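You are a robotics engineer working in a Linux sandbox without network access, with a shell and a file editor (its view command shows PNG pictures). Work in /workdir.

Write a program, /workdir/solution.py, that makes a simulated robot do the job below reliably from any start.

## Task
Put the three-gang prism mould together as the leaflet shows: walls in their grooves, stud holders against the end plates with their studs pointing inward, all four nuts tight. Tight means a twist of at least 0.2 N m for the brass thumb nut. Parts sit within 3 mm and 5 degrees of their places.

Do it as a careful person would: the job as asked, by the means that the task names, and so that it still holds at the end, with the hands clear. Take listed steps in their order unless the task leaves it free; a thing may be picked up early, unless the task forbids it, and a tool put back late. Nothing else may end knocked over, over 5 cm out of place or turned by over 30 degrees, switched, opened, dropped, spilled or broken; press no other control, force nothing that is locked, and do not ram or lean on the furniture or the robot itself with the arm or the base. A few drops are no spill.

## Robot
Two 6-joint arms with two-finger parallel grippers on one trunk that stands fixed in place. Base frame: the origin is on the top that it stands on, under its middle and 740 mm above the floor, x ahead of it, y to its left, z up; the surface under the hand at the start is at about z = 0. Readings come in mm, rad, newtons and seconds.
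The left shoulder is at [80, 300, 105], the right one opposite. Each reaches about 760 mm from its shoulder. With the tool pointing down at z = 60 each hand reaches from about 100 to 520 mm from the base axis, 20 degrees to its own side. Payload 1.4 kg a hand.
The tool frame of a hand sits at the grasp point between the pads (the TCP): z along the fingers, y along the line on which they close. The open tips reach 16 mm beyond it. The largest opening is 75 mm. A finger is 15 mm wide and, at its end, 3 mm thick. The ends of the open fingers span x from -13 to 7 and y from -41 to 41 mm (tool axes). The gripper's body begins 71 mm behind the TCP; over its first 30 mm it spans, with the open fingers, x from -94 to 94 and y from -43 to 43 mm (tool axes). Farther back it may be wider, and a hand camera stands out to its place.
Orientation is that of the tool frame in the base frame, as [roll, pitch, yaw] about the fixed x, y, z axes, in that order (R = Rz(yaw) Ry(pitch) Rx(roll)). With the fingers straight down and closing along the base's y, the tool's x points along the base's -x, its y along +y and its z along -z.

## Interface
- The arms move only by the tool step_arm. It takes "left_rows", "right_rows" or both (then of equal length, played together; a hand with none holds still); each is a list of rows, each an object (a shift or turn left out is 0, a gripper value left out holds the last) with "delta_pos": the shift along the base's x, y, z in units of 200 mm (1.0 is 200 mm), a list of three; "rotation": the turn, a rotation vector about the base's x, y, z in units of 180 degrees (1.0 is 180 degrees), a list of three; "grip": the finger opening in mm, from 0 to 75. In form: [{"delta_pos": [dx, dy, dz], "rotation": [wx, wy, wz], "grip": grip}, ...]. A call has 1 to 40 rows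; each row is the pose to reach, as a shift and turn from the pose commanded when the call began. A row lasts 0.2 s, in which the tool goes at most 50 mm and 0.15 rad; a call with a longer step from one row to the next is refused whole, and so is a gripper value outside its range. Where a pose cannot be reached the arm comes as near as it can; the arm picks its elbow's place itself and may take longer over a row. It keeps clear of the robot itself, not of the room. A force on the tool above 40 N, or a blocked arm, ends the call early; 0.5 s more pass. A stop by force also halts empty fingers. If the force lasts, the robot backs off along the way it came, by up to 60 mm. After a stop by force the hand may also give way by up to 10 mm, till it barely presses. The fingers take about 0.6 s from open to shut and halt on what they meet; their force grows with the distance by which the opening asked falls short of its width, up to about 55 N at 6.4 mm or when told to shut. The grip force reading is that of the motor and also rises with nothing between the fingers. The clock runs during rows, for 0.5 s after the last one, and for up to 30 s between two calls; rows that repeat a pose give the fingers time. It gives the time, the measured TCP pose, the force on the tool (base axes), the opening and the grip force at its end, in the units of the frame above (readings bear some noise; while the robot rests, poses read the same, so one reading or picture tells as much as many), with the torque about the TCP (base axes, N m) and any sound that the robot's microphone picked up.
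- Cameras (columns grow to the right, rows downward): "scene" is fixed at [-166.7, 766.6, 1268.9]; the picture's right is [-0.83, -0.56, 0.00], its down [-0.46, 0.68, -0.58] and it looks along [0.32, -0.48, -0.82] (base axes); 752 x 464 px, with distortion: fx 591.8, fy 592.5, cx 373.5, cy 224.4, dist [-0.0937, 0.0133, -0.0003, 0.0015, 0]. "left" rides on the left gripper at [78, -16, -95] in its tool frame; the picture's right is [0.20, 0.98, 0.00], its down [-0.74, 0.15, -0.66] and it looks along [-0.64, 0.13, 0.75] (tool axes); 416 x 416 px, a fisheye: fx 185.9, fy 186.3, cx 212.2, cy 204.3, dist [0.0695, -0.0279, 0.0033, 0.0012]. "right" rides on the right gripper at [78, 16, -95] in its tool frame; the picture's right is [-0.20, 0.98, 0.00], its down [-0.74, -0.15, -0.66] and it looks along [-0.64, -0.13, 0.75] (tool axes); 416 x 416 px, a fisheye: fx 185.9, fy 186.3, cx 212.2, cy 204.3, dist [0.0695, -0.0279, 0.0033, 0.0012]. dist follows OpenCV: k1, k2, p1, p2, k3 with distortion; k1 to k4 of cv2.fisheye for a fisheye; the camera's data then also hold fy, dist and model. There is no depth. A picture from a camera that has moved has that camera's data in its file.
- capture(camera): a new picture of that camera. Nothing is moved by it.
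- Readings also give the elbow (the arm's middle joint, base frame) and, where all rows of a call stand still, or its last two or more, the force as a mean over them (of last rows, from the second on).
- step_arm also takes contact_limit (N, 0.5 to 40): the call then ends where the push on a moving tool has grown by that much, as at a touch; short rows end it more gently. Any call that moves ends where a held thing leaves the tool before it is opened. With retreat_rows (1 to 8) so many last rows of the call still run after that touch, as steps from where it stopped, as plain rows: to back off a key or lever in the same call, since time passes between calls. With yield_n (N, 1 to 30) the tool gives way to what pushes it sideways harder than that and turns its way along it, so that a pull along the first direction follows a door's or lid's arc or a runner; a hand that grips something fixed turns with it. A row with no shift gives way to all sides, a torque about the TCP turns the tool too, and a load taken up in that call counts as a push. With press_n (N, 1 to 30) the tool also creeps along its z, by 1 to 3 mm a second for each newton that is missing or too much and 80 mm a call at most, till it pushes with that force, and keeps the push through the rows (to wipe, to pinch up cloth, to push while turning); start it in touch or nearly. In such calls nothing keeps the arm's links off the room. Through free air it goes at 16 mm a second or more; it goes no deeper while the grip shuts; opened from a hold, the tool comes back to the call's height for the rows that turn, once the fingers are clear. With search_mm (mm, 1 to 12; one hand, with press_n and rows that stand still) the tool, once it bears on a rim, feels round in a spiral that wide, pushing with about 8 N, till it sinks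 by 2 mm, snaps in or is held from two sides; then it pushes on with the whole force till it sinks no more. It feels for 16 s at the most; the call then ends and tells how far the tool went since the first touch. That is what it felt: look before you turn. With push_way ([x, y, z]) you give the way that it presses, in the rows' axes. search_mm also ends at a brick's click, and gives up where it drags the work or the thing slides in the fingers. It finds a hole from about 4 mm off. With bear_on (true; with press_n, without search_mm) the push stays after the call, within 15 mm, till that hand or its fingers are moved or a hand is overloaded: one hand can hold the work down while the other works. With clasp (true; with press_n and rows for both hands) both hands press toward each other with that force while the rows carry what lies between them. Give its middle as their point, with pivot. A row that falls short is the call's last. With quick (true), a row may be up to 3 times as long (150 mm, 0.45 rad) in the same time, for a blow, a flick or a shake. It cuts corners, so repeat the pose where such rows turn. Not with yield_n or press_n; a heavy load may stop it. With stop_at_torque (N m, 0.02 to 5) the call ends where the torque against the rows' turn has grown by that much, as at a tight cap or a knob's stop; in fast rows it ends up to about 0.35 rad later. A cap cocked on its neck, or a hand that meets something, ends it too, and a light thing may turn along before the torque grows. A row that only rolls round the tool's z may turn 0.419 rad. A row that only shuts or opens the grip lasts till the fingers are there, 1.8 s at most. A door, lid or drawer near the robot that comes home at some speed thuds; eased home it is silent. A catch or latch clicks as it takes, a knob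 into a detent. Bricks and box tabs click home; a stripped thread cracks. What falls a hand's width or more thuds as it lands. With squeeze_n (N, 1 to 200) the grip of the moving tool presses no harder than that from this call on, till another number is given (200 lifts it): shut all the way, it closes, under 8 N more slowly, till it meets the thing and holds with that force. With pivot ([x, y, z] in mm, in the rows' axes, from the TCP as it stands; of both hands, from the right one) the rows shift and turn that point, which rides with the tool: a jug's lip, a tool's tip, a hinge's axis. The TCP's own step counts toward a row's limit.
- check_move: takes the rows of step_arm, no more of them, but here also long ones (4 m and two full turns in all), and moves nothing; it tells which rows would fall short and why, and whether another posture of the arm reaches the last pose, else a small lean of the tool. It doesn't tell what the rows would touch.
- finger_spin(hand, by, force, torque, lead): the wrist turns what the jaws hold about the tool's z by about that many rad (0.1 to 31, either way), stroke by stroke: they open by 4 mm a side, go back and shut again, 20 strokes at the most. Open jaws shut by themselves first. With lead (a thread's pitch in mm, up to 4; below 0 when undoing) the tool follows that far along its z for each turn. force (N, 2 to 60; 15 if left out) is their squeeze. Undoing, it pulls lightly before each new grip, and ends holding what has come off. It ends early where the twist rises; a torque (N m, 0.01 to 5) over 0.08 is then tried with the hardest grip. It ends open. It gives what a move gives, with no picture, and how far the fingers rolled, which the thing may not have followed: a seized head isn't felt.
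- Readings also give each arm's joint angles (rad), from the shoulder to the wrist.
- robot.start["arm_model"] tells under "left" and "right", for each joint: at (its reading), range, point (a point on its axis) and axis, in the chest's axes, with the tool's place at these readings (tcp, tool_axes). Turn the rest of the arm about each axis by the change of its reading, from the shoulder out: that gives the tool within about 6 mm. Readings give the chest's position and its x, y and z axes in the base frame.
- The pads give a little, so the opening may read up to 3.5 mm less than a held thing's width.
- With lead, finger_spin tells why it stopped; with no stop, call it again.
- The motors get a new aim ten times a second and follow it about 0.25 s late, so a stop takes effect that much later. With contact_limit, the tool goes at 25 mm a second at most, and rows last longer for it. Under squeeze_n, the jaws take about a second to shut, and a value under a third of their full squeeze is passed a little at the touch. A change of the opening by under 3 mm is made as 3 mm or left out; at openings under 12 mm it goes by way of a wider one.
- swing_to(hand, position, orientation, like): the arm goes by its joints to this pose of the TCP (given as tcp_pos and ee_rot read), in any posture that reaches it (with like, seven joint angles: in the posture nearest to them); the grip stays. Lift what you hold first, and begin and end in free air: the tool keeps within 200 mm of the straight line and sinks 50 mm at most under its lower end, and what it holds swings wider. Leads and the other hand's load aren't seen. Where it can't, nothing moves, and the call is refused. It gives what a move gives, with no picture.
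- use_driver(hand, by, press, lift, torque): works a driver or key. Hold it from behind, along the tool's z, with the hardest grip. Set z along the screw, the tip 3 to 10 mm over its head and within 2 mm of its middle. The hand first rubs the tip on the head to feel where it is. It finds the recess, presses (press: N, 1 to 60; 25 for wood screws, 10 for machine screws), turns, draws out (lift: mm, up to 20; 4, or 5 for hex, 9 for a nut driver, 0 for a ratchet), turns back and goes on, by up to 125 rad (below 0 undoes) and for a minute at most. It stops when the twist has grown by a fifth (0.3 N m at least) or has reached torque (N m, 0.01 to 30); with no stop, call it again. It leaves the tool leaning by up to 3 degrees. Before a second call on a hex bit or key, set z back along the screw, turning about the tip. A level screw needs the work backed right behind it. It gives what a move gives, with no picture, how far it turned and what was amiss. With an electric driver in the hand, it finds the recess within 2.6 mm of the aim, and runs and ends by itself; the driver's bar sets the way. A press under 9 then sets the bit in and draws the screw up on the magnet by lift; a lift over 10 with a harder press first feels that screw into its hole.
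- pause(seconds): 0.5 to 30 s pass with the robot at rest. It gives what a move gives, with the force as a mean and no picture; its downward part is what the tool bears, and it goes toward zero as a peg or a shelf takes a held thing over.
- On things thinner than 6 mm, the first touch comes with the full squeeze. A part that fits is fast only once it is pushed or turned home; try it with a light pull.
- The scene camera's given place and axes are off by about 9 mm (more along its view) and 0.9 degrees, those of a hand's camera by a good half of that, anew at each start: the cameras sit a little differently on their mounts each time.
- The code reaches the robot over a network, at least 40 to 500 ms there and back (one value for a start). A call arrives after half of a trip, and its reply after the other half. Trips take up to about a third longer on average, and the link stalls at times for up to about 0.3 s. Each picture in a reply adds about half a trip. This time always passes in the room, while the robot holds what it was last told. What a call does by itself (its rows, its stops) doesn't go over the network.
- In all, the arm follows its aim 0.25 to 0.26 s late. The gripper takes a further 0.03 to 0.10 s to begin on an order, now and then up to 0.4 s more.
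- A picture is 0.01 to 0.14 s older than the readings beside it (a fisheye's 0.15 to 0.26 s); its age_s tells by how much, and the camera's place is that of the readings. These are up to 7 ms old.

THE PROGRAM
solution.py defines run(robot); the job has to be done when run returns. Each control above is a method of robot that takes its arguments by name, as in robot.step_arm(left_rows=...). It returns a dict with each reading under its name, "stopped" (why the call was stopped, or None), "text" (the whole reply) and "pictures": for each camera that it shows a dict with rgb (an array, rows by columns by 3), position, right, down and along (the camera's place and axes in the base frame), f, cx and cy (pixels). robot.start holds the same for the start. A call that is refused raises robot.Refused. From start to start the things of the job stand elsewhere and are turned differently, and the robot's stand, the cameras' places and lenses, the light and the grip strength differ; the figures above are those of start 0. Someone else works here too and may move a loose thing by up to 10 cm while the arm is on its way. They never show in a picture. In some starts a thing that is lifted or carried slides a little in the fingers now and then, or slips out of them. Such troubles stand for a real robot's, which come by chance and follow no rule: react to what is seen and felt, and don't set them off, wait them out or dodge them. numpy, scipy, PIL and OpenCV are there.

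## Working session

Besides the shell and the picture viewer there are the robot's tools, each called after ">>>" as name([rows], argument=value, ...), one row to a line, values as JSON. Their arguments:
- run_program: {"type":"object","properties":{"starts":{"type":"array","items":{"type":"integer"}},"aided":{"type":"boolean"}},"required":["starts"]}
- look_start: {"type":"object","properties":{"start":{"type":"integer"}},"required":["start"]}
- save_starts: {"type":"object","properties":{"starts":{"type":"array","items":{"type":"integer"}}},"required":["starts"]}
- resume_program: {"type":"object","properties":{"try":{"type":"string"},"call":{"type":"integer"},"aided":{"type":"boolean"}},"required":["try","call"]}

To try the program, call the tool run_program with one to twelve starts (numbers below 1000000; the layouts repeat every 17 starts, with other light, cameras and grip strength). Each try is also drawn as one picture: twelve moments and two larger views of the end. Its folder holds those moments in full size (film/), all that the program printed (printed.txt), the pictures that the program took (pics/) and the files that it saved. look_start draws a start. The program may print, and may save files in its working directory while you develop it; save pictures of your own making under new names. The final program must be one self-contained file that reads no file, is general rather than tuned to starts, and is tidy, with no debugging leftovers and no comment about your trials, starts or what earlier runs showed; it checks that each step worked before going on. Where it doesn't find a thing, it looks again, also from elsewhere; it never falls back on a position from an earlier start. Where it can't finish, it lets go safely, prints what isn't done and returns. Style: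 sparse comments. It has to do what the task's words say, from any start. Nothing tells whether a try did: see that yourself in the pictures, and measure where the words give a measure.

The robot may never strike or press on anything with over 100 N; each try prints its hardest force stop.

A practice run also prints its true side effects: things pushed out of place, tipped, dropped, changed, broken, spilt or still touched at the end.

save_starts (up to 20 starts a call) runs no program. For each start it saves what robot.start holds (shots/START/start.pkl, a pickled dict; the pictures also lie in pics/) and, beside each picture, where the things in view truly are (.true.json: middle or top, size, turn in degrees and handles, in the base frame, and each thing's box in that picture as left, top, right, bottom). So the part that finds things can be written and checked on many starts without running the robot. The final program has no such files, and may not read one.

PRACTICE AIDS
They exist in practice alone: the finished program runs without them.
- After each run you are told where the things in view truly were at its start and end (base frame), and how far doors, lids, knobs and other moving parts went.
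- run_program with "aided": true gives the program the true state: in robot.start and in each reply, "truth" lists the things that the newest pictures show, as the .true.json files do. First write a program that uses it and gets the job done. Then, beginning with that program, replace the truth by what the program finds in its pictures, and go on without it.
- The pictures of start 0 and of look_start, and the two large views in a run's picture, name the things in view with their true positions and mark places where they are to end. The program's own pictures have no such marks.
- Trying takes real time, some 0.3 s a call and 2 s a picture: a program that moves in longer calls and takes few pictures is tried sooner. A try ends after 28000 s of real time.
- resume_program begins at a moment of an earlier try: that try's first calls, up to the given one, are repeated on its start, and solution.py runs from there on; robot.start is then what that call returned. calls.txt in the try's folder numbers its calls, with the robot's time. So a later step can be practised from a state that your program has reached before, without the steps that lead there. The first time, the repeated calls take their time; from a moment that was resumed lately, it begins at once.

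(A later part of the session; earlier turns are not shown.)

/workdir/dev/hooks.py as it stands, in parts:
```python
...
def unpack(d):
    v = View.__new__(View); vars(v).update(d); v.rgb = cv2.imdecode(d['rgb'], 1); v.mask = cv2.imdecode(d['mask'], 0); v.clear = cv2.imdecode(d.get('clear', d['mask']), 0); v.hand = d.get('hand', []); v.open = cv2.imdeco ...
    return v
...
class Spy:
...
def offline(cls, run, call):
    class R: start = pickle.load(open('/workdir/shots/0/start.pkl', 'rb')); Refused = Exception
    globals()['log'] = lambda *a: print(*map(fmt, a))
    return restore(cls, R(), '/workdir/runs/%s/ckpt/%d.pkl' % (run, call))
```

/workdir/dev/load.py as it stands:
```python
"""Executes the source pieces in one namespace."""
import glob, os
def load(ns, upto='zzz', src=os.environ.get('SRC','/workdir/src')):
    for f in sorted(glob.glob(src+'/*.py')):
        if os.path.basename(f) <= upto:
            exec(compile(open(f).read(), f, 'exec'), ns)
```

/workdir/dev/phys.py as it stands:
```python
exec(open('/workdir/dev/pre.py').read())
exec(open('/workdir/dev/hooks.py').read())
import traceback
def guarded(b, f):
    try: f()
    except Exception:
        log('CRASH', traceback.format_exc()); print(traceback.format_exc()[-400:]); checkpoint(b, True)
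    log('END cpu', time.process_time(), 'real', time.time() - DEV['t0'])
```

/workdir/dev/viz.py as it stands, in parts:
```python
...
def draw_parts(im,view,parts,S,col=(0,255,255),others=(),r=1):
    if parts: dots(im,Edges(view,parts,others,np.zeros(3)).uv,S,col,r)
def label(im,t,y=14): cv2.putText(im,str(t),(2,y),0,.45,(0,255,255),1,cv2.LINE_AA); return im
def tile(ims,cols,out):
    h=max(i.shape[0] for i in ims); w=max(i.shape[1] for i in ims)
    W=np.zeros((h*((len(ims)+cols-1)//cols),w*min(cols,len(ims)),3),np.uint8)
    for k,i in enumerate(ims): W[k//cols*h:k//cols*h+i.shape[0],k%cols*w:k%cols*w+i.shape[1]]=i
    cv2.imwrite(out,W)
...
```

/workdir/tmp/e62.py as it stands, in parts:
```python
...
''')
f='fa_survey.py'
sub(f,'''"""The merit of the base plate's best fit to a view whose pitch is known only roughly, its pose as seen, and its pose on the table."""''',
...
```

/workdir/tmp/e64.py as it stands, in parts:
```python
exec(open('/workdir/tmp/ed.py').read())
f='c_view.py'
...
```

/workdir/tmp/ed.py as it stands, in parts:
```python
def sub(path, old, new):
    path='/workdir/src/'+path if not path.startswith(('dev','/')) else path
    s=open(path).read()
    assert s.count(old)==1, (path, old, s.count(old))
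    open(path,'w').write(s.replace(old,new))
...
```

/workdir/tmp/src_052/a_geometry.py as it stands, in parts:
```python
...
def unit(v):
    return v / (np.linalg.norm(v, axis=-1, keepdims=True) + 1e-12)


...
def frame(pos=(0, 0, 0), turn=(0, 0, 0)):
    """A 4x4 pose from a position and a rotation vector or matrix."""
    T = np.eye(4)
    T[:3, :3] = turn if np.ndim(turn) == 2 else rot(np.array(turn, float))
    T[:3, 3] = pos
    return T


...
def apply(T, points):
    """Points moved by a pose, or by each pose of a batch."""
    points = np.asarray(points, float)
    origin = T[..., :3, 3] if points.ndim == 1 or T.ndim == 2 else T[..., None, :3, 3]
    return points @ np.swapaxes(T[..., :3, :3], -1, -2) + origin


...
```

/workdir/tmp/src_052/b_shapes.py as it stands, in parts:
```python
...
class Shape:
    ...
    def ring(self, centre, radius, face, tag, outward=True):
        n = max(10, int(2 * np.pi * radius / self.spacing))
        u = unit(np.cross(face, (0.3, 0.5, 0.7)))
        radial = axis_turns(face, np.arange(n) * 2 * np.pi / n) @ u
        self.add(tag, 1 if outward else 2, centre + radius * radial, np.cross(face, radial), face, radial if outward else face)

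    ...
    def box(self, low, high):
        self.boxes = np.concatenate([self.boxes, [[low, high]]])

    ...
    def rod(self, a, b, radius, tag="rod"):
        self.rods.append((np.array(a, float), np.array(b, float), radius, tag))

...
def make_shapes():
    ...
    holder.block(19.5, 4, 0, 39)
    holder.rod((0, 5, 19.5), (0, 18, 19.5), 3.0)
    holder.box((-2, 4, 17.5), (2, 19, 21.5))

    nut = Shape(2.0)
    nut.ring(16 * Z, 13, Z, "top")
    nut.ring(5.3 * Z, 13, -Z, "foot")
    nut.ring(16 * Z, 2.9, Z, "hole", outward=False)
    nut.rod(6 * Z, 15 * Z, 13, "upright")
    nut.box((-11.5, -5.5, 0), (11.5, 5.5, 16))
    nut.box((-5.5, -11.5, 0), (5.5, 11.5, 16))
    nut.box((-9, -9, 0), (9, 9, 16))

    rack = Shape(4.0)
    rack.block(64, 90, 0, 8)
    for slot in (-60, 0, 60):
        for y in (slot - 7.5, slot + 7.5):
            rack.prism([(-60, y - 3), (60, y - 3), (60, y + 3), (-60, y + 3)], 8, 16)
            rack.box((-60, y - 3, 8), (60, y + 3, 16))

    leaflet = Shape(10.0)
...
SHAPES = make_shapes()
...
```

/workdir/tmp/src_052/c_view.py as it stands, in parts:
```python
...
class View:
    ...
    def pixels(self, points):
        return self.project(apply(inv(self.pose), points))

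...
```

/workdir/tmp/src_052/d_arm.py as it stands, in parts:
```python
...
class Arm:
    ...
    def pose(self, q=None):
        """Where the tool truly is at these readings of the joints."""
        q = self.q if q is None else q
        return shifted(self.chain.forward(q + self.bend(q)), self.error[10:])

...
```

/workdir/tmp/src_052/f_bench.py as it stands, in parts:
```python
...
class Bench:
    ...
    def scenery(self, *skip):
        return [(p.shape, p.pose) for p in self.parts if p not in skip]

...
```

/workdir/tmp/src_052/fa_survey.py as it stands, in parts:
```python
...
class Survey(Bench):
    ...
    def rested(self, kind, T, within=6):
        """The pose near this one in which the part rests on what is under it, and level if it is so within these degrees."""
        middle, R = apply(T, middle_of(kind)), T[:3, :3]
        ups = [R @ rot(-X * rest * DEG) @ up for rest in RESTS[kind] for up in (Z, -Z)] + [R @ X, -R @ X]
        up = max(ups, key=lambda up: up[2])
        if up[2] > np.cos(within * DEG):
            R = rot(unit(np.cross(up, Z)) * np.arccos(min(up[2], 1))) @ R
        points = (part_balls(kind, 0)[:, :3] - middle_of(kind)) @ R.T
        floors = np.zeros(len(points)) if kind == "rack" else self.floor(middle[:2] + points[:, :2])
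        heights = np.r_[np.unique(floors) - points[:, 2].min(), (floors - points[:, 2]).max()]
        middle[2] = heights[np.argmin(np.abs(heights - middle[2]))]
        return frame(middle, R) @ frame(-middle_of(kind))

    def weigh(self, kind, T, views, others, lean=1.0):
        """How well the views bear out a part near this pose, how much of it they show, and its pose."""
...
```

```bash
cd /workdir; ls runs/052_start88 runs/052_start88/ckpt | head -120 | tr '\n' ' '; grep -nE "PLAN|TROUBLE|LOST|found|weighed|RESULT nut|PULL|nut height|set down|closed|held wide" runs/052_start88/log.txt | awk -F: '$1>1500' | cut -c1-220 | head -120
```

```text
runs/052_start88: calls.txt ckpt dbg film film.png log.txt pics printed.txt solution.py  runs/052_start88/ckpt: 1001.pkl 1014.pkl 1054.pkl 1169.pkl 1185.pkl 126.pkl 1263.pkl 1351.pkl 1434.pkl 149.pkl 1519.pkl 1562.pkl 1675.pkl 1781.pkl 1795.pkl 186.pkl 1899.pkl 2003.pkl 2017.pkl 209.pkl 235.pkl 256.pkl 287.pkl 310.pkl 343.pkl 365.pkl 380.pkl 412.pkl 454.pkl 496.pkl 535.pkl 576.pkl 587.pkl 649.pkl 671.pkl 730.pkl 780.pkl 831.pkl 834.pkl 857.pkl 884.pkl 887.pkl 920.pkl 94.pkl 1501:[774 1734s] found bar [ 463. -501.    0.]
1502:[774 1734s] weighed bar [0.85] 222.48 [ 463. -501.   -0.] 179 [0.02 0.   1.  ]
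1503:[774 1734s] found holder [ 397. -333.    8.]
1504:[774 1734s] weighed holder [0.44, 0.79] 162.69 [ 397. -333.    7.] 2 [-0.01 -0.01  1.  ]
1505:[774 1734s] PLAN holder 1.61 right [ 397.09 -332.9     8.  ] [ 0.1   0.   -0.99] [ 366.56 -152.92   10.  ] True [1.61]
1518:[780 1756s] LOST holder [ 396.39 -329.76    8.  ]
1519:[780 1756s] TROUBLE the stud holder is not where it was
1526:[783 1761s] weighed holder [0.36, 0.64] 77.41 [ 398. -330.    6.] 2 [0.   0.02 1.  ]
1527:[783 1761s] weighed holder [0.62, 0.25] 77.28 [ 397. -331.    7.] 2 [-0.  0.  1.]
1528:[783 1761s] weighed holder [0.25, 0.65] 74.28 [ 398. -331.    6.] 2 [0. 0. 1.]
1529:[783 1761s] weighed holder [0.65, 0.29] 73.54 [ 399. -331.    5.] 2 [0. 0. 1.]
1533:[785 1766s] weighed holder [0.64, 0.35] 148.95 [ 398. -331.    7.] 1 [0.   0.01 1.  ]
1534:[785 1766s] weighed holder [0.65, 0.29] 145.59 [ 398. -332.    6.] 1 [0. 0. 1.]
1535:[785 1766s] weighed holder [0.27, 0.64] 148.10 [ 398. -332.    7.] 1 [0. 0. 1.]
1539:[787 1770s] weighed holder [0.35, 0.65] 200.01 [ 398. -330.    7.] 2 [0.02 0.01 1.  ]
1540:[787 1770s] weighed holder [0.64, 0.3] 198.59 [ 398. -331.    6.] 1 [0. 0. 1.]
1544:[789 1776s] weighed holder [0.69, 0.36] 204.15 [ 397. -331.    7.] 2 [-0.    0.01  1.  ]
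1545:[789 1776s] weighed holder [0.57, 0.32] 222.17 [ 394. -330.   10.] 1 [-0.04  0.01  1.  ]
1546:[789 1776s] weighed holder [0.3, 0.68] 204.54 [ 397. -331.    7.] 2 [0. 0. 1.]
1547:[789 1776s] weighed holder [0.68, 0.24] 204.20 [ 398. -332.    6.] 2 [0. 0. 1.]
1551:[791 1784s] weighed holder [0.36, 0.68] 208.75 [ 398. -331.    7.] 2 [0.01 0.01 1.  ]
1552:[791 1784s] weighed holder [0.67, 0.28] 211.35 [ 397. -331.    8.] 2 [-0.  0.  1.]
1556:[793 1790s] weighed holder [0.36, 0.64] 216.86 [ 396. -331.    8.] 2 [-0.01  0.01  1.  ]
1557:[793 1790s] weighed holder [0.66, 0.36] 208.69 [ 399. -332.    6.] 2 [ 0.02 -0.    1.  ]
1561:[795 1800s] found holder [ 397. -332.    8.]
1562:[795 1800s] weighed holder [0.38, 0.71] 207.24 [ 397. -332.    7.] 2 [0.01 0.   1.  ]
1563:[795 1800s] PLAN holder 5.30 right [ 397.09 -331.84    8.  ] [ 0.1   0.   -0.99] [ 366.56 -152.92   10.  ] True [5.3]
1578:[803 1815s] closed 7.30 52.80
1601:[817 1846s] held wide [0. 0. 0. 0. 0. 0.] 0.00 -1.00 -1.00
1609:[820 1850s] held wide [ 0.33  0.23 -0.69  0.02  3.28 -0.01] 1.00 0.90 -1.00
1641:[834 1882s] PLAN bar 5.79 right [ 201.   -573.05    0.  ] [ 0.31  0.   -0.95] [396.16  17.42  50.  ] True [5.79 5.85]
1655:[842 1899s] closed 29.70 53.20
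1685:[857 1932s] PLAN bar 3.64 right [ 463.27 -501.38    0.  ] [ 0.21  0.   -0.98] [ 419.16 -171.18   50.  ] True [3.64]
1703:[869 1952s] closed 29.40 53.00
1744:[887 1989s] PLAN nut 2.94 left [158.78 -56.56   0.  ] [ 0.21  0.   -0.98] [346.52  11.37  60.  ] True [3.01 2.94 3.4  2.94]
1769:[902 2022s] closed 24.40 53.40
1793:[915 2049s] RESULT nut 0 [-0.31  0.58  7.36] [ 0.12  0.6  -0.23]
1796:[917 2054s] PULL 0.28 [-4.5  3.6 -5.2] 9
1807:[923 2068s] nut height [-0.02  0.09  6.65] 1.00 52.66
1812:[926 2072s] nut height [-0.05 -0.05  6.68] 0.96 54.98
1836:[943 2120s] nut height [-0.1   0.    4.96] 0.99 55.01
1861:[961 2169s] nut height [-0.1  -0.06  3.34] 1.00 56.60
1886:[979 2218s] nut height [-0.09 -0.04  1.67] 0.98 56.59
1901:[989 2240s] nut height [-0.06 -0.12  1.1 ] 0.96 54.95
1918:[1001 2259s] PLAN nut 5.20 left [256.84 -17.79   0.  ] [ 0.41  0.   -0.91] [445.79  23.47  60.  ] True [5.22 6.79 5.2 ]
1933:[1010 2279s] closed 24.90 52.80
1941:[1014 2286s] TROUBLE stopped in row 5 (left hand): the held thing left the tool; the commanded pose is now the measured one
1943:[1014 2286s] LOST nut [259.92 -16.29 111.12]
1963:[1022 2306s] weighed nut [0.64] 28.77 [ 307. -111.   -4.] 92 [-0. -0.  1.]
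1964:[1022 2306s] weighed nut [0.66] 28.55 [ 307. -111.   -4.] 109 [-0. -0.  1.]
1965:[1022 2306s] weighed nut [0.64] 28.28 [ 307. -111.   -4.] -149 [-0.  0.  1.]
1966:[1022 2306s] weighed nut [0.63] 28.76 [ 307. -111.   -4.] 173 [-0.  0.  1.]
1967:[1022 2306s] weighed nut [0.7] 28.41 [ 307. -111.   -4.] 18 [ 0. -0.  1.]
1968:[1022 2306s] found nut [ 307. -111.    0.]
1969:[1022 2306s] PLAN nut 6.72 left [ 228.6  -103.77    0.  ] [ 0.41  0.   -0.91] [445.79  23.47  60.  ] True [6.72 8.04  inf]
1988:[1034 2334s] closed 24.60 53.10
2004:[1044 2351s] held wide [-1.7  -0.2   0.57 -0.01  6.94  0.01] 0.89 0.82 0.51
2017:[1049 2363s] RESULT nut 0 [0.48 0.3  5.95] [-0.17 -0.03 -0.75]
2020:[1051 2368s] PULL 0.15 [-11.3   5.8  -7.2] 7
2033:[1059 2382s] nut height [ 0.07 -0.18  5.37] 0.98 58.61
2038:[1062 2386s] nut height [-0.01  0.15  5.7 ] 0.95 66.13
2063:[1080 2431s] nut height [-0.03  0.2   4.66] 0.96 63.42
2088:[1098 2477s] nut height [-0.03  0.18  3.5 ] 0.95 66.98
2113:[1116 2522s] nut height [-0.05  0.23  2.33] 0.98 63.55
2138:[1134 2568s] nut height [-0.07  0.19  1.29] 0.89 65.09
2163:[1152 2612s] nut height [-0.05  0.05  0.09] 0.94 65.79
2173:[1158 2624s] nut height [-0.08  0.1   0.12] 0.95 66.11
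2189:[1169 2641s] PLAN nut 2.44 right [ 256.82 -210.78    0.  ] [ 0.1   0.   -0.99] [ 369.53 -177.24   60.  ] True [2.44  inf]
2207:[1180 2665s] closed 24.90 52.90
2216:[1185 2672s] TROUBLE stopped in row 1 (right hand): the held thing left the tool; the commanded pose is now the measured one
2218:[1185 2672s] LOST nut [ 261.57 -205.74   81.6 ]
2236:[1192 2688s] found nut [ 153. -123.    0.]
2237:[1192 2688s] weighed nut [0.88] 47.78 [ 153. -123.   -5.] 64 [-0. -0.  1.]
2238:[1192 2688s] PLAN nut 3.79 right [ 153.2  -123.32    0.  ] [ 0.1   0.   -0.99] [ 369.53 -177.24   60.  ] True [3.79  inf]
2254:[1202 2708s] closed 24.10 53.30
2277:[1214 2732s] RESULT nut 0 [-0.53 -0.32 -3.62] [ 0.11 -0.51  0.19]
2280:[1216 2737s] PULL 3.96 [-0.2 -0.7 -2.5] 10
2307:[1230 2768s] RESULT nut 1 [-0.28 -0.29 -3.87] [-0.   -0.64  0.31]
2310:[1232 2774s] PULL 4.45 [-0.1 -0.6 -2.5] 10
2333:[1244 2802s] RESULT nut 2 [-0.14 -0.01 -3.87] [-0.03 -0.33  0.2 ]
2336:[1246 2807s] PULL 5.24 [ 0.7  0.7 -1.8] 10
2363:[1260 2838s] RESULT nut 3 [-0.08  0.12 -3.7 ] [-0.39 -0.83  0.33]
2366:[1262 2844s] PULL 4.31 [ 0.7  0.8 -0.5] 10
2369:[1263 2846s] TROUBLE a thumb nut does not catch its thread
2393:[1273 2870s] set down [ 0.47  2.   -2.9   0.91 -0.53 -0.18]
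2397:[1275 2874s] PLAN nut 5.35 right [260.47 -58.     0.  ] [ 0.1   0.   -0.99] [ 369.53 -177.24   60.  ] True [5.35  inf]
2414:[1285 2893s] closed 24.90 52.70
2438:[1298 2918s] RESULT nut 0 [-0.27 -0.2  -3.78] [-0.37 -0.45  0.55]
2441:[1300 2923s] PULL 5.80 [ 1.3  0.6 -1.8] 10
2464:[1312 2951s] RESULT nut 1 [-0.12 -0.7  -4.05] [-0.21 -0.73  0.61]
2467:[1314 2956s] PULL 4.56 [-0.7 -0.1 -2.5] 10
2494:[1328 2988s] RESULT nut 2 [-0.26 -0.24 -5.03] [-0.3  -0.63  0.11]
2497:[1330 2993s] PULL 4.54 [-1.2 -0.2 -2.5] 10
2532:[1348 3031s] RESULT nut 3 [-1.23 -2.5   2.54] [-0.05 -0.35  0.23]
2535:[1350 3036s] PULL 5.18 [-1.1 -0.4 -1.9] 10
2538:[1351 3038s] TROUBLE a thumb nut does not catch its thread
2562:[1362 3061s] set down [ 4.36 -4.18 -6.76 -0.79 -0.77  0.08]
2566:[1364 3065s] PLAN nut 9.08 right [ 294.36 -484.18    0.  ] [ 0.21  0.   -0.98] [ 369.53 -177.24   60.  ] True [9.08  inf]
2582:[1374 3081s] closed 24.90 52.30
2606:[1387 3109s] RESULT nut 0 [-1.53  0.08 -3.15] [-0.3  -0.22  0.06]
2609:[1389 3115s] PULL 3.01 [-1.7  0.  -3. ] 10
2632:[1401 3143s] RESULT nut 1 [-1.87  0.55 -3.42] [-0.27 -0.    0.06]
2635:[1403 3148s] PULL 5.57 [-0.7 -0.3 -2.4] 10
2658:[1415 3176s] RESULT nut 2 [-1.84  0.59 -2.2 ] [-0.37 -0.28  0.14]
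2661:[1417 3182s] PULL 5.21 [-0.3 -0.4 -2. ] 10
2688:[1431 3213s] RESULT nut 3 [-1.22  1.05 -3.36] [-0.29 -0.09  0.14]
2691:[1433 3219s] PULL 3.41 [-0.3 -0.1 -2.2] 10
2694:[1434 3221s] TROUBLE a thumb nut does not catch its thread
2717:[1444 3242s] set down [ 0.67 -0.72 -4.95  0.1  -0.17  0.04]
2721:[1446 3245s] PLAN nut 10.03 right [ 230.67 -480.72    0.  ] [ 0.1   0.   -0.99] [ 369.53 -177.24   60.  ] True [  inf 10.03]
2737:[1456 3263s] closed 24.40 52.60
2764:[1470 3293s] RESULT nut 0 [-0.48 -0.22 -5.37] [-0.41 -0.38  0.38]
2767:[1472 3298s] PULL 3.66 [ 0.5  1.4 -2.8] 10
2790:[1484 3326s] RESULT nut 1 [-0.48 -0.21 -2.96] [ 0.14 -0.81  0.52]
2793:[1486 3332s] PULL 5.94 [ 3.   1.2 -1.6] 10
2824:[1502 3367s] RESULT nut 2 [ 0.53  0.45 -2.99] [-0.09 -0.99  0.45]
2827:[1504 3372s] PULL 5.75 [-3.2 -0.5 -3. ] 10
2850:[1516 3400s] RESULT nut 3 [-0.4  -0.09 -3.29] [-0.   -0.83  0.52]
2853:[1518 3405s] PULL 5.96 [-1.2 -0.3 -2. ] 10
2856:[1519 3407s] TROUBLE a thumb nut does not catch its thread
```

```bash
cd /workdir; ls runs/052_start88/film; ls runs/052_start88/dbg | awk -F_ '$1>1010 && $1<1030 || $1>1184 && $1<1206' | tr '\n' ' '; sed -n 1940,1969p runs/052_start88/log.txt | cut -c1-200; cat dev/hooks.py; cat dev/pre.py
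```

```text
00_0s.png
01_85s.png
02_202s.png
03_439s.png
04_834s.png
05_1146s.png
06_1750s.png
07_2392s.png
08_3098s.png
09_3619s.png
10_4225s.png
11_4763s.png
1012_held_nut.jpg 1012_held_nut.pkl 1017_holder++++.jpg 1017_holder++++.pkl 1017_holder+++.jpg 1017_holder+++.pkl 1017_holder++.jpg 1017_holder++.pkl 1017_holder+.jpg 1017_holder+.pkl 1017_holder.jpg 1017_holder.pkl 1017_mould.jpg 1017_mould.pkl 1020_holder.jpg 1020_holder.pkl 1020_mould.jpg 1020_mould.pkl 1022_survey.jpg 1022_survey.pkl 1027_sight_nut.jpg 1027_sight_nut.pkl 1029_sight_nut.jpg 1029_sight_nut.pkl 1188_holder+++++.jpg 1188_holder+++++.pkl 1188_holder++++.jpg 1188_holder++++.pkl 1188_holder+++.jpg 1188_holder+++.pkl 1188_holder++.jpg 1188_holder++.pkl 1188_holder+.jpg 1188_holder+.pkl 1188_holder.jpg 1188_holder.pkl 1188_mould.jpg 1188_mould.pkl 1190_survey.jpg 1190_survey.pkl 1192_survey.jpg 1192_survey.pkl 1195_sight_nut.jpg 1195_sight_nut.pkl 1197_sight_nut.jpg 1197_sight_nut.pkl 1201_sight_nut.jpg 1201_sight_nut.pkl 1204_held_nut.jpg 1204_held_nut.pkl [1014 2286s] TEXT head pan, tilt: [-0.169, 1.007]
[1014 2286s] TROUBLE stopped in row 5 (left hand): the held thing left the tool; the commanded pose is now the measured one
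[1014 2286s] CHECKPOINT 1014
[1014 2286s] LOST nut [259.92 -16.29 111.12]
[1015 2287s] TEXT head pan, tilt: [-0.169, 1.007]
[1015 2287s]   reach [ 0.65 -0.58  2.35 -0.19 -0.17  0.04]
[1015 2287s] route left 2 12.00 0
[1016 2292s] TEXT head pan, tilt: [-0.169, 1.007]
[1017 2292s] mould [ 0.66  1.43 -0.15] [-0.33  0.17  0.09] 0.92 689.30
[1017 2292s] AUDIT [84. 50.] 0.00 20 [-0.37 -0.27  0.02] 0.95 55.73
[1017 2292s] AUDIT [84. -0.] 0.00 20 [-0.38 -0.4   0.05] 0.85 50.10
[1017 2292s] AUDIT [-84. -50.] 0.00 20 [-0.08  0.18 -0.02] 0.90 45.79
[1017 2292s] AUDIT [-84.  -0.] 0.00 20 [-0.32 -0.36 -0.  ] 0.97 50.07
[1017 2292s] AUDIT [-84.  50.] 0.00 20 [ 0.58 -0.56  0.02] 0.78 57.35
[1017 2292s] route left 2 12.00 0
[1018 2299s] TEXT head pan, tilt: [-0.169, 1.007]
[1018 2299s] route right 2 12.00 0
[1019 2302s] TEXT head pan, tilt: [-0.169, 1.007]
[1020 2302s] mould [-1.39 -1.44 -0.5 ] [0.29 0.08 0.29] 0.86 591.08
[1020 2302s] AUDIT [ 84. -50.] 0.00 20 [-0.    0.52 -0.  ] 0.43 39.43
[1020 2302s] route right 2 12.00 0
[1021 2306s] TEXT head pan, tilt: [-0.169, 1.007]
[1022 2306s] explore 10.05 16.00
[1022 2306s] weighed nut [0.64] 28.77 [ 307. -111.   -4.] 92 [-0. -0.  1.]
[1022 2306s] weighed nut [0.66] 28.55 [ 307. -111.   -4.] 109 [-0. -0.  1.]
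[1022 2306s] weighed nut [0.64] 28.28 [ 307. -111.   -4.] -149 [-0.  0.  1.]
[1022 2306s] weighed nut [0.63] 28.76 [ 307. -111.   -4.] 173 [-0.  0.  1.]
[1022 2306s] weighed nut [0.7] 28.41 [ 307. -111.   -4.] 18 [ 0. -0.  1.]
[1022 2306s] found nut [ 307. -111.    0.]
[1022 2306s] PLAN nut 6.72 left [ 228.6  -103.77    0.  ] [ 0.41  0.   -0.91] [445.79  23.47  60.  ] True [6.72 8.04  inf]
# development hooks: logging, annotated pictures, checkpoints
import os, pickle, time, re
cv2.setNumThreads(1)
np.set_printoptions(precision=2, suppress=True, linewidth=200, legacy='1.25')
DEV = dict(calls=0, t=0.0, n=0, t0=time.time(), trace=[])
def fmt(a): return '%.2f' % a if isinstance(a, (float, np.floating)) else str(a)
def log(*a):
    if a[0] == 'TROUBLE':
        DEV['troubles'] = DEV.get('troubles', 0) + 1
        if DEV['troubles'] > DEV.get('patience', 14): raise RuntimeError('too many troubles: %s' % a[1])
    with open('log.txt', 'a') as f: print('[%d %.0fs]' % (DEV['calls'], DEV['t']), *map(fmt, a), file=f)
def pack(view):
    d = {k: v for k, v in vars(view).items() if k not in ('image', 'fields', 'rgb', 'mask', 'clear', 'cache', 'open', 'colours', 'ridges', 'tints')}
    d['rgb'] = cv2.imencode('.png', view.rgb)[1]; d['mask'] = cv2.imencode('.png', view.mask)[1]; d['clear'] = cv2.imencode('.png', view.clear)[1]; d['open'] = cv2.imencode('.png', view.open)[1]; return d
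def unpack(d):
    v = View.__new__(View); vars(v).update(d); v.rgb = cv2.imdecode(d['rgb'], 1); v.mask = cv2.imdecode(d['mask'], 0); v.clear = cv2.imdecode(d.get('clear', d['mask']), 0); v.hand = d.get('hand', []); v.open = cv2.imdecode(d.get('open', d['mask']), 0)
    return v
def show(tag, view, *fits, parts=(), **extra):
    os.makedirs('dbg', exist_ok=True); DEV['n'] += 1
    name = 'dbg/%04d_%s' % (DEV['calls'], tag.replace(' ', '_'))
    while os.path.exists(name + '.jpg'): name += '+'
    im = up(view.rgb, 2)
    for f in fits:
        for k, e in enumerate(f.edges):
            if e.view is view: draw_fit(im, f, 2, k)
    draw_parts(im, view, list(parts), 2)
    label(im, name[4:] + ' ' + ' '.join('%.2f/%d' % (f.support, f.seen) for f in fits))
    cv2.imwrite(name + '.jpg', im, [cv2.IMWRITE_JPEG_QUALITY, 88])
    pickle.dump(dict(view=pack(view), fits=[dict(f.args, nudge=f.nudge) for f in fits], **extra), open(name + '.pkl', 'wb'))
_fit_init = Fit.__init__
def _init(self, views, parts, spread, pivot, others=(), **kw):
    _fit_init(self, views, parts, spread, pivot, others, **kw)
    name = lambda s: next((k for k, v in SHAPES.items() if v is s), None)
    self.args = dict(parts=[(name(s), T) for s, T in parts], spread=spread, pivot=pivot, others=[(name(s), T) for s, T in others], kw=kw)
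Fit.__init__ = _init
class Spy:
    def __init__(s, robot): s._r = robot; s.start = robot.start; s.Refused = robot.Refused
    def __getattr__(s, k):
        f = getattr(s._r, k)
        def call(**kw):
            o = f(**kw); DEV['calls'] += 1; DEV['t'] = o.get('t', DEV['t'])
            if o.get('truth'): DEV['truth'] = o['truth']
            if o.get('stopped'): log('STOPPED', o['stopped'])
            extra = [l for l in o.get('text', '').split('\n') if l and not re.match(r'(t:|left_|right_|chest |left joints|right joints|truth|picture|\[image)', l)]
            if extra and k != 'capture': log('TEXT', ' | '.join(extra)[:600])
            return o
        return call
def checkpoint(job, views=False):
    r = job.robot; job.robot = None
    for a in job.arms: a.robot = None
    import copy
    state = dict(calls=DEV['calls'], arms=[{k: v for k, v in vars(a).items() if k not in ('chain', 'part', 'reply', 'view')} for a in job.arms],
                 holds=[job.parts.index(a.part) if a.part else None for a in job.arms],
                 parts=[{k: v for k, v in vars(p).items() if k != 'shape'} for p in job.parts],
                 model=DEV['model'], views=[pack(v) for v in job.views] if views else [], rest={k: v for k, v in vars(job).items() if k not in ('robot', 'arms', 'parts', 'base', 'leaflet', 'sightings', 'views')})
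    os.makedirs('ckpt', exist_ok=True); pickle.dump(state, open('ckpt/%d.pkl' % DEV['calls'], 'wb'))
    job.robot = r
    for a in job.arms: a.robot = r
    log('CHECKPOINT', DEV['calls'])
def restore(cls, robot, path):
    st = pickle.load(open(path, 'rb')); robot.start = dict(robot.start, **st['model']); DEV['model'] = st['model']
    job = cls(robot); DEV['calls'] = st['calls']; job.unseen = []; vars(job).update(st['rest']); job.views = [unpack(d) for d in st.get('views', [])]
    for d in st['parts']:
        p = Part(d['kind'], d['pose']); vars(p).update(d); job.parts.append(p)
    job.base = [p for p in job.parts if p.kind == 'base'][0]; job.leaflet = [p for p in job.parts if p.kind == 'leaflet'][0]
    for a, d, h in zip(job.arms, st['arms'], st['holds']):
        vars(a).update(d); a.robot = robot; a.view = View(pickle.load(open('/workdir/shots/0/start.pkl', 'rb'))['pictures'][a.name], np.eye(4)); mask_hand(a.view, a.mount, 75); a.part = None if h is None else job.parts[h]; a.fence[2:] = job.fixtures[1:]
    for p in job.parts:
        if hasattr(p, 'tight'): p.fast = p.tight or p.kind == 'holder' and p.seat is not None; del p.tight
    return job
def remember(robot): DEV['model'] = {k: v for k, v in robot.start.items() if k not in ('pictures', 'truth', 'text')}
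def truth_world(job, things):
    for k, T, t in truth_parts(things):
        if k == 'base' and T[1, 0] < 0: T = T @ frame(turn=Z * np.pi)
        job.parts.append(Part(k, T))
    job.base = [p for p in job.parts if p.kind == 'base'][0]
    job.parts.append(Part('leaflet', job.base.pose @ frame((0, -125, 0), Z * np.pi) @ frame(turn=X * 60 * DEG) @ frame((0, 150, 0))))

def resume(cls, robot, run, call):
    b = restore(cls, Spy(robot), '/workdir/runs/%s/ckpt/%d.pkl' % (run, call))
    for a in b.arms: a.note(robot.start)
    return b
def refit(path, k=0, **kw):
    d = pickle.load(open(path, 'rb')); v = unpack(d['view']); f = d['fits'][k]; S = lambda l: [(SHAPES[n], T) for n, T in l]
    return v, Fit([v], S(f['parts']), f['spread'], f['pivot'], S(f['others']), **dict(f['kw'], **kw)), d
def offline(cls, run, call):
    class R: start = pickle.load(open('/workdir/shots/0/start.pkl', 'rb')); Refused = Exception
    globals()['log'] = lambda *a: print(*map(fmt, a))
    return restore(cls, R(), '/workdir/runs/%s/ckpt/%d.pkl' % (run, call))
import os; os.environ["OMP_NUM_THREADS"]=os.environ["OPENBLAS_NUM_THREADS"]="1"
import sys,pickle,time,glob,json; sys.path.insert(0,'/workdir/dev')
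from load import load; load(globals())
exec(open('/workdir/dev/viz.py').read())
np.set_printoptions(precision=2,suppress=True,linewidth=200)
def nominal(n):
    s=1 if n=='right' else -1
    al=unit(np.array([-.643,-.133*s,.7545])); ri=unit(np.array([-.203*s,.979,0])); ri=unit(ri-al*(al@ri))
    return frame((78,16*s,-95),np.stack([ri,np.cross(al,ri),al],1))
def readpose(o,n): return frame(o[n+'_tcp_pos'],Rotation.from_euler('xyz',o[n+'_ee_rot']).as_matrix())
def fit_mount(pics,n):
    p=dict(pics[0]); p['rgb']=np.mean([q['rgb'] for q in pics],0); v=View(p); v.pose=nominal(n)
    f=Fit([v],[(finger_shape(75),np.eye(4))],prior(4.5,.3),(0,0,0),seek=6)
    return inv(f.moved(np.eye(4)))@nominal(n),f
```

View /workdir/tmp/n1.jpg

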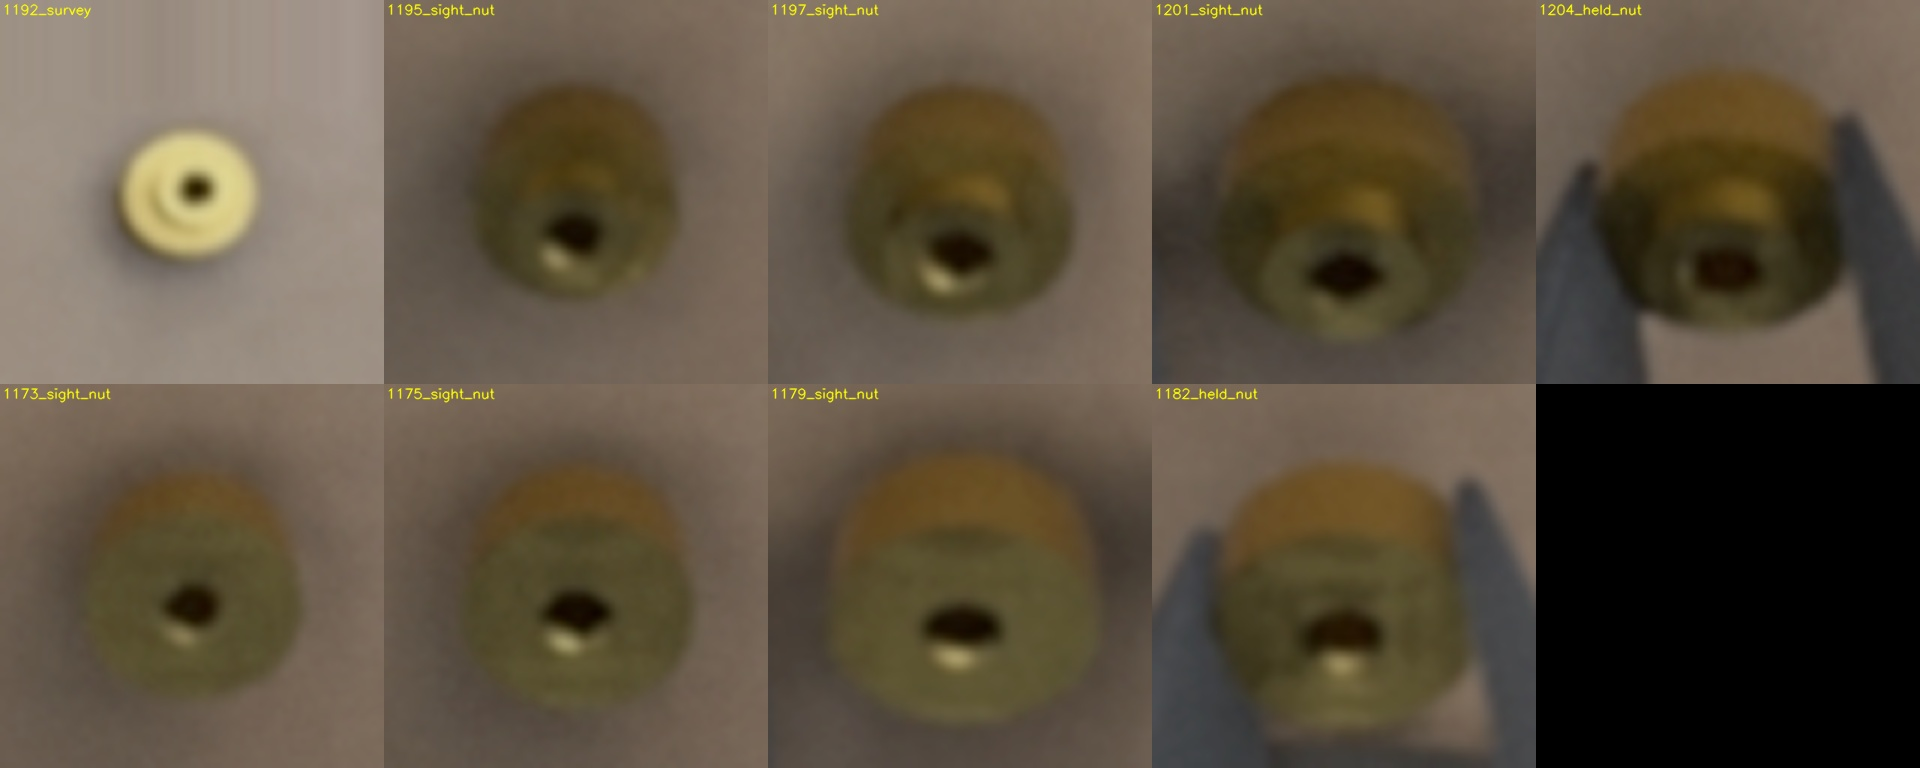

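```bash
cd /workdir; cat > tmp/n3.py <<'EOF'
exec(open('/workdir/dev/phys.py').read())
ims=[]
def crop(path,P,S=5,R=40):
    d=pickle.load(open(path,'rb')); v=unpack(d['view'])
    uv=v.pixels(np.array(P,float))
    im=cv2.getRectSubPix(v.rgb,(2*R,2*R),tuple(map(float,uv)))
    return label(up(im,S),os.path.basename(path)[:-4])
D='runs/052_start88/dbg/'
for n in ('1017_mould','1020_mould','1022_survey','1188_mould','1190_survey','1192_survey','1173_sight_nut','1195_sight_nut'):
    ims.append(crop(D+n+'.pkl',(307,-111,8)))
tile(ims,4,'tmp/n3.jpg')
EOF
python3 tmp/n3.py; cat runs/052_start88/printed.txt | tail
```

```text
The mould is not finished: the fingers missed a thumb nut.
Not in place and tight: 2 x thumb nut
```

View /workdir/tmp/n3.jpg

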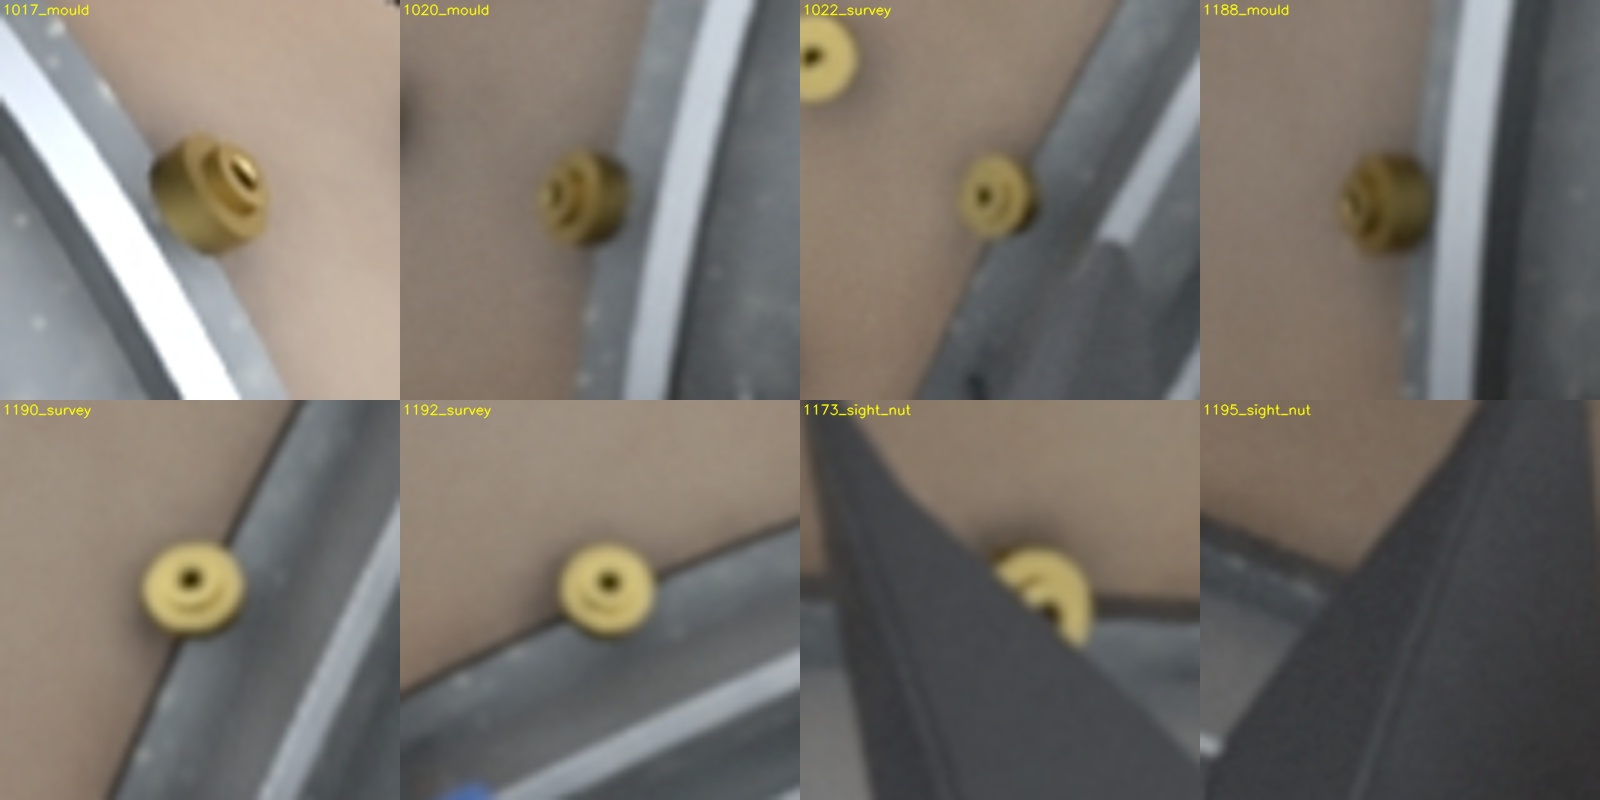

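```bash
cd /workdir; for d in runs/0[3-5]*_start*; do [ -f $d/log.txt ] || continue; n=$(grep -A3 "TROUBLE.*\(left the tool\|left the fingers\)" $d/log.txt | grep LOST | awk '{print $4"@"$1}' | tr -d '[' | tr '\n' ' '); [ -n "$n" ] && echo "$d $n"; done; ls -d runs/0[3-5]*_start* | wc -l; ls tmp/*.py | tr '\n' ' '; cat tmp/ed.py
```

```text
runs/032_start39 wall@282 
runs/032_start40 holder@668 
runs/033_start42 holder@385 
runs/033_start43 wall@223 
runs/033_start45 holder@312 nut@734 
runs/033_start46 bar@1517 
runs/033_start48 holder@305 holder@458 holder@536 
runs/033_start49 end@145 bar@623 
runs/036_start51 bar@631 
runs/036_start54 end@136 end@152 wall@358 holder@484 
runs/036_start59 wall@183 holder@308 
runs/043_start74 end@124 wall@226 
runs/049_start79 bar@576 
runs/052_start88 wall@380 nut@1014 nut@1185 
runs/052_start94 holder@350 
99
tmp/b1.py tmp/b2.py tmp/b3.py tmp/b4.py tmp/b5.py tmp/built.py tmp/cal.py tmp/cal2.py tmp/cal3.py tmp/e1.py tmp/e2.py tmp/e3.py tmp/e4.py tmp/e5.py tmp/e6.py tmp/e60.py tmp/e61.py tmp/e62.py tmp/e63.py tmp/e64.py tmp/e7.py tmp/ed.py tmp/f.py tmp/final.py tmp/fing.py tmp/fing2.py tmp/g.py tmp/h.py tmp/h1.py tmp/k.py tmp/k1.py tmp/k2.py tmp/lay.py tmp/leaf.py tmp/leaf2.py tmp/leaf3.py tmp/m1.py tmp/n1.py tmp/n2.py tmp/n3.py tmp/ov.py tmp/p1.py tmp/p2.py tmp/p3.py tmp/p4.py tmp/p5.py tmp/r1.py tmp/r2.py tmp/reach.py tmp/s1.py tmp/solution_042.py tmp/t1.py tmp/t2.py tmp/t3.py tmp/t4.py tmp/t5.py tmp/t6.py tmp/t7.py tmp/t8.py tmp/unused.py tmp/v.py tmp/w1.py tmp/w10.py tmp/w11.py tmp/w12.py tmp/w13.py tmp/w14.py tmp/w2.py tmp/w3.py tmp/w4.py tmp/w5.py tmp/w6.py tmp/w7.py tmp/w8.py tmp/w9.py tmp/x1.py tmp/x2.py tmp/x3.py def sub(path, old, new):
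    path='/workdir/src/'+path if not path.startswith(('dev','/')) else path
    s=open(path).read()
    assert s.count(old)==1, (path, old, s.count(old))
    open(path,'w').write(s.replace(old,new))
def between(path, a, b, new):
    path='/workdir/src/'+path
    s=open(path).read(); i=s.index(a); j=s.index(b,i+1)
    open(path,'w').write(s[:i]+new+s[j:])
```

```bash
cd /workdir; cat > tmp/e70.py <<'EOF'
exec(open('/workdir/tmp/ed.py').read())
sub('b_shapes.py','''    nut.rod(6 * Z, 15 * Z, 13, "upright")
    nut.box((-11.5, -5.5, 0), (11.5, 5.5, 16))
    nut.box((-5.5, -11.5, 0), (5.5, 11.5, 16))
    nut.box((-9, -9, 0), (9, 9, 16))
''','''    nut.ring(0 * Z, 7.8, -Z, "collar", outward=False)
    nut.ring(0 * Z, 2.9, -Z, "hole", outward=False)
    nut.rod(6 * Z, 15 * Z, 13, "upright")
    nut.rod(0.5 * Z, 4.5 * Z, 7.8)
    for x, y, low, high in ((11.5, 5.5, 5.3, 16), (5.5, 11.5, 5.3, 16), (9, 9, 5.3, 16), (5.8, 5.8, 0, 6)):
        nut.box((-x, -y, low), (x, y, high))
''')
sub('fa_survey.py','''        up = max(ups, key=lambda up: up[2])
''','''        up = max(ups + [unit(Z - R[:, 2] * R[2, 2])] * (kind == "nut"), key=lambda up: up[2])
''')
EOF
python3 tmp/e70.py
cat > tmp/n4.py <<'EOF'
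exec(open('/workdir/dev/phys.py').read())
b=offline(Job,'052_start88',1185)
b.parts=[p for p in b.parts if p.kind!='nut' or p.seat is not None]
BODY=10.65*Z
def attitudes(c):
    turns=[(0,0),(180,0)]+list(product((45,90,135),range(0,360,45)))
    return [frame(c,rot(Z*y*DEG)@rot(X*t*DEG))@frame(-BODY) for t,y in turns]
D='runs/052_start88/dbg/'
def V(n): return unpack(pickle.load(open(D+n+'.pkl','rb'))['view'])
def desc(T): return 'tilt %3.0f az %4.0f c %s'%(np.arccos(np.clip(T[2,2],-1,1))/DEG,np.arctan2(T[1,2],T[0,2])/DEG,apply(T,BODY).round(1))
def crop(v,T,S=5,R=32):
    im=up(v.rgb,S); draw_parts(im,v,[(SHAPES['nut'],T)],S)
    uv=(v.pixels(apply(T,BODY))+0.5)*S
    return cv2.getRectSubPix(im,(2*R*S,2*R*S),tuple(map(float,uv)))
ims=[]
def test(names,c,lean=14):
    views=[V(n) for n in names]; t0=time.time()
    res=sorted([b.weigh('nut',T,views,b.scenery(),lean) for T in attitudes(np.array(c,float))],key=lambda r:-r[0])
    print(names,'%.1fs'%(time.time()-t0),[int(np.linalg.norm(v.pose[:3,3]-c)) for v in views])
    kept=[]
    for m,s,T in res:
        if all(T[:3,2]@K[:3,2]<0.95 for K in kept):
            kept.append(T); print('   %.2f %3.0f %s'%(m,s,desc(T)))
            if len(kept)>3: break
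    for v in views: ims.append(crop(v,res[0][2]))
if __name__=='__main__':
    for n in ('1192_survey','1195_sight_nut','1197_sight_nut'): test([n],(153,-123,10))
    test(['1173_sight_nut'],(257,-211,10))
    for n in (['1017_mould'],['1020_mould'],['1022_survey'],['1190_survey'],['1017_mould','1020_mould','1022_survey'],['1188_mould','1190_survey']): test(n,(307,-111,10))
    tile(ims,5,'tmp/n4.jpg')
EOF
python3 tmp/n4.py
```

```text
['1192_survey'] 1.1s [274]
   0.90  46 tilt   0 az  115 c [ 154.3 -125.5   11. ]
   0.70  67 tilt 180 az  -56 c [ 153.6 -124.2    6. ]
   0.70  53 tilt  68 az  -49 c [ 153.8 -124.2   10.3]
   0.68  52 tilt  66 az  -85 c [ 153.5 -124.1    9.9]
['1195_sight_nut'] 1.2s [142]
   0.77  35 tilt  39 az -122 c [ 152.8 -119.2   12.6]
   0.71  36 tilt  38 az -166 c [ 153.6 -120.9   13.1]
   0.68  51 tilt   0 az -145 c [ 155.2 -118.2    8.6]
   0.64  43 tilt  52 az -104 c [ 151.9 -119.3   14.4]
['1197_sight_nut'] 1.1s [127]
   0.73  36 tilt  40 az -166 c [ 154.5 -119.9   10.9]
   0.68  51 tilt   0 az   10 c [ 155.6 -117.8    8.1]
   0.68  67 tilt 180 az  109 c [ 155.7 -117.7    7.8]
   0.67  36 tilt  38 az -111 c [ 153.  -118.4   10.9]
['1173_sight_nut'] 0.9s [140]
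   0.73  50 tilt   0 az  -55 c [ 255.8 -206.2   11. ]
   0.56  36 tilt  71 az  167 c [ 255.7 -207.7   15.6]
   0.50  54 tilt  60 az  142 c [ 255.  -205.9   11.9]
   0.48  49 tilt  65 az -161 c [ 259.5 -205.    13.4]
['1017_mould'] 1.2s [238]
   0.88  63 tilt 137 az    6 c [ 305.5 -110.8   11.2]
   0.76  45 tilt   0 az  140 c [ 306.5 -110.2   11.9]
   0.63  43 tilt  78 az   10 c [ 305.7 -110.8   11.3]
   0.57  67 tilt 127 az  141 c [ 305.2 -111.1    9.9]
['1020_mould'] 1.2s [284]
   0.77  45 tilt  41 az -172 c [ 303.2 -112.     9.5]
   0.76  49 tilt 139 az    7 c [ 303.  -111.9    8.7]
   0.68  40 tilt  41 az   51 c [ 303.6 -112.2    9.7]
   0.65  37 tilt  75 az    2 c [ 304.2 -112.    11. ]
['1022_survey'] 1.1s [327]
   0.73  31 tilt  41 az -178 c [ 306.2 -110.    10. ]
   0.69  30 tilt   0 az  177 c [ 305.4 -109.5   11.5]
   0.64  32 tilt  64 az   93 c [ 305.5 -110.5   11.5]
   0.62  30 tilt  37 az   58 c [ 306.1 -110.1   10. ]
['1190_survey'] 1.2s [303]
   0.86  42 tilt  53 az  172 c [ 303.3 -110.3   10. ]
   0.76  43 tilt  32 az  -20 c [ 302.4 -109.3    9.5]
   0.73  43 tilt 138 az    4 c [ 304.1 -111.1   10.2]
   0.73  49 tilt  39 az  -97 c [ 301.1 -108.     9.6]
['1017_mould', '1020_mould', '1022_survey'] 3.5s [238, 284, 327]
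   0.76 146 tilt 139 az    6 c [ 305.  -111.1   10.3]
   0.75 130 tilt  42 az -174 c [ 304.8 -111.    10.3]
   0.68 123 tilt   0 az  145 c [ 305.5 -110.6   11.3]
   0.60 114 tilt  81 az    5 c [ 305.  -111.3   10.9]
['1188_mould', '1190_survey'] 2.1s [258, 303]
   0.72  91 tilt  49 az  176 c [ 303.7 -110.9    9.8]
   0.65  95 tilt 140 az   -1 c [ 304.7 -111.5   10.2]
   0.65  83 tilt  32 az  -15 c [ 302.8 -109.9    9.7]
   0.64  87 tilt  77 az  155 c [ 302.8 -110.6   10.3]
```

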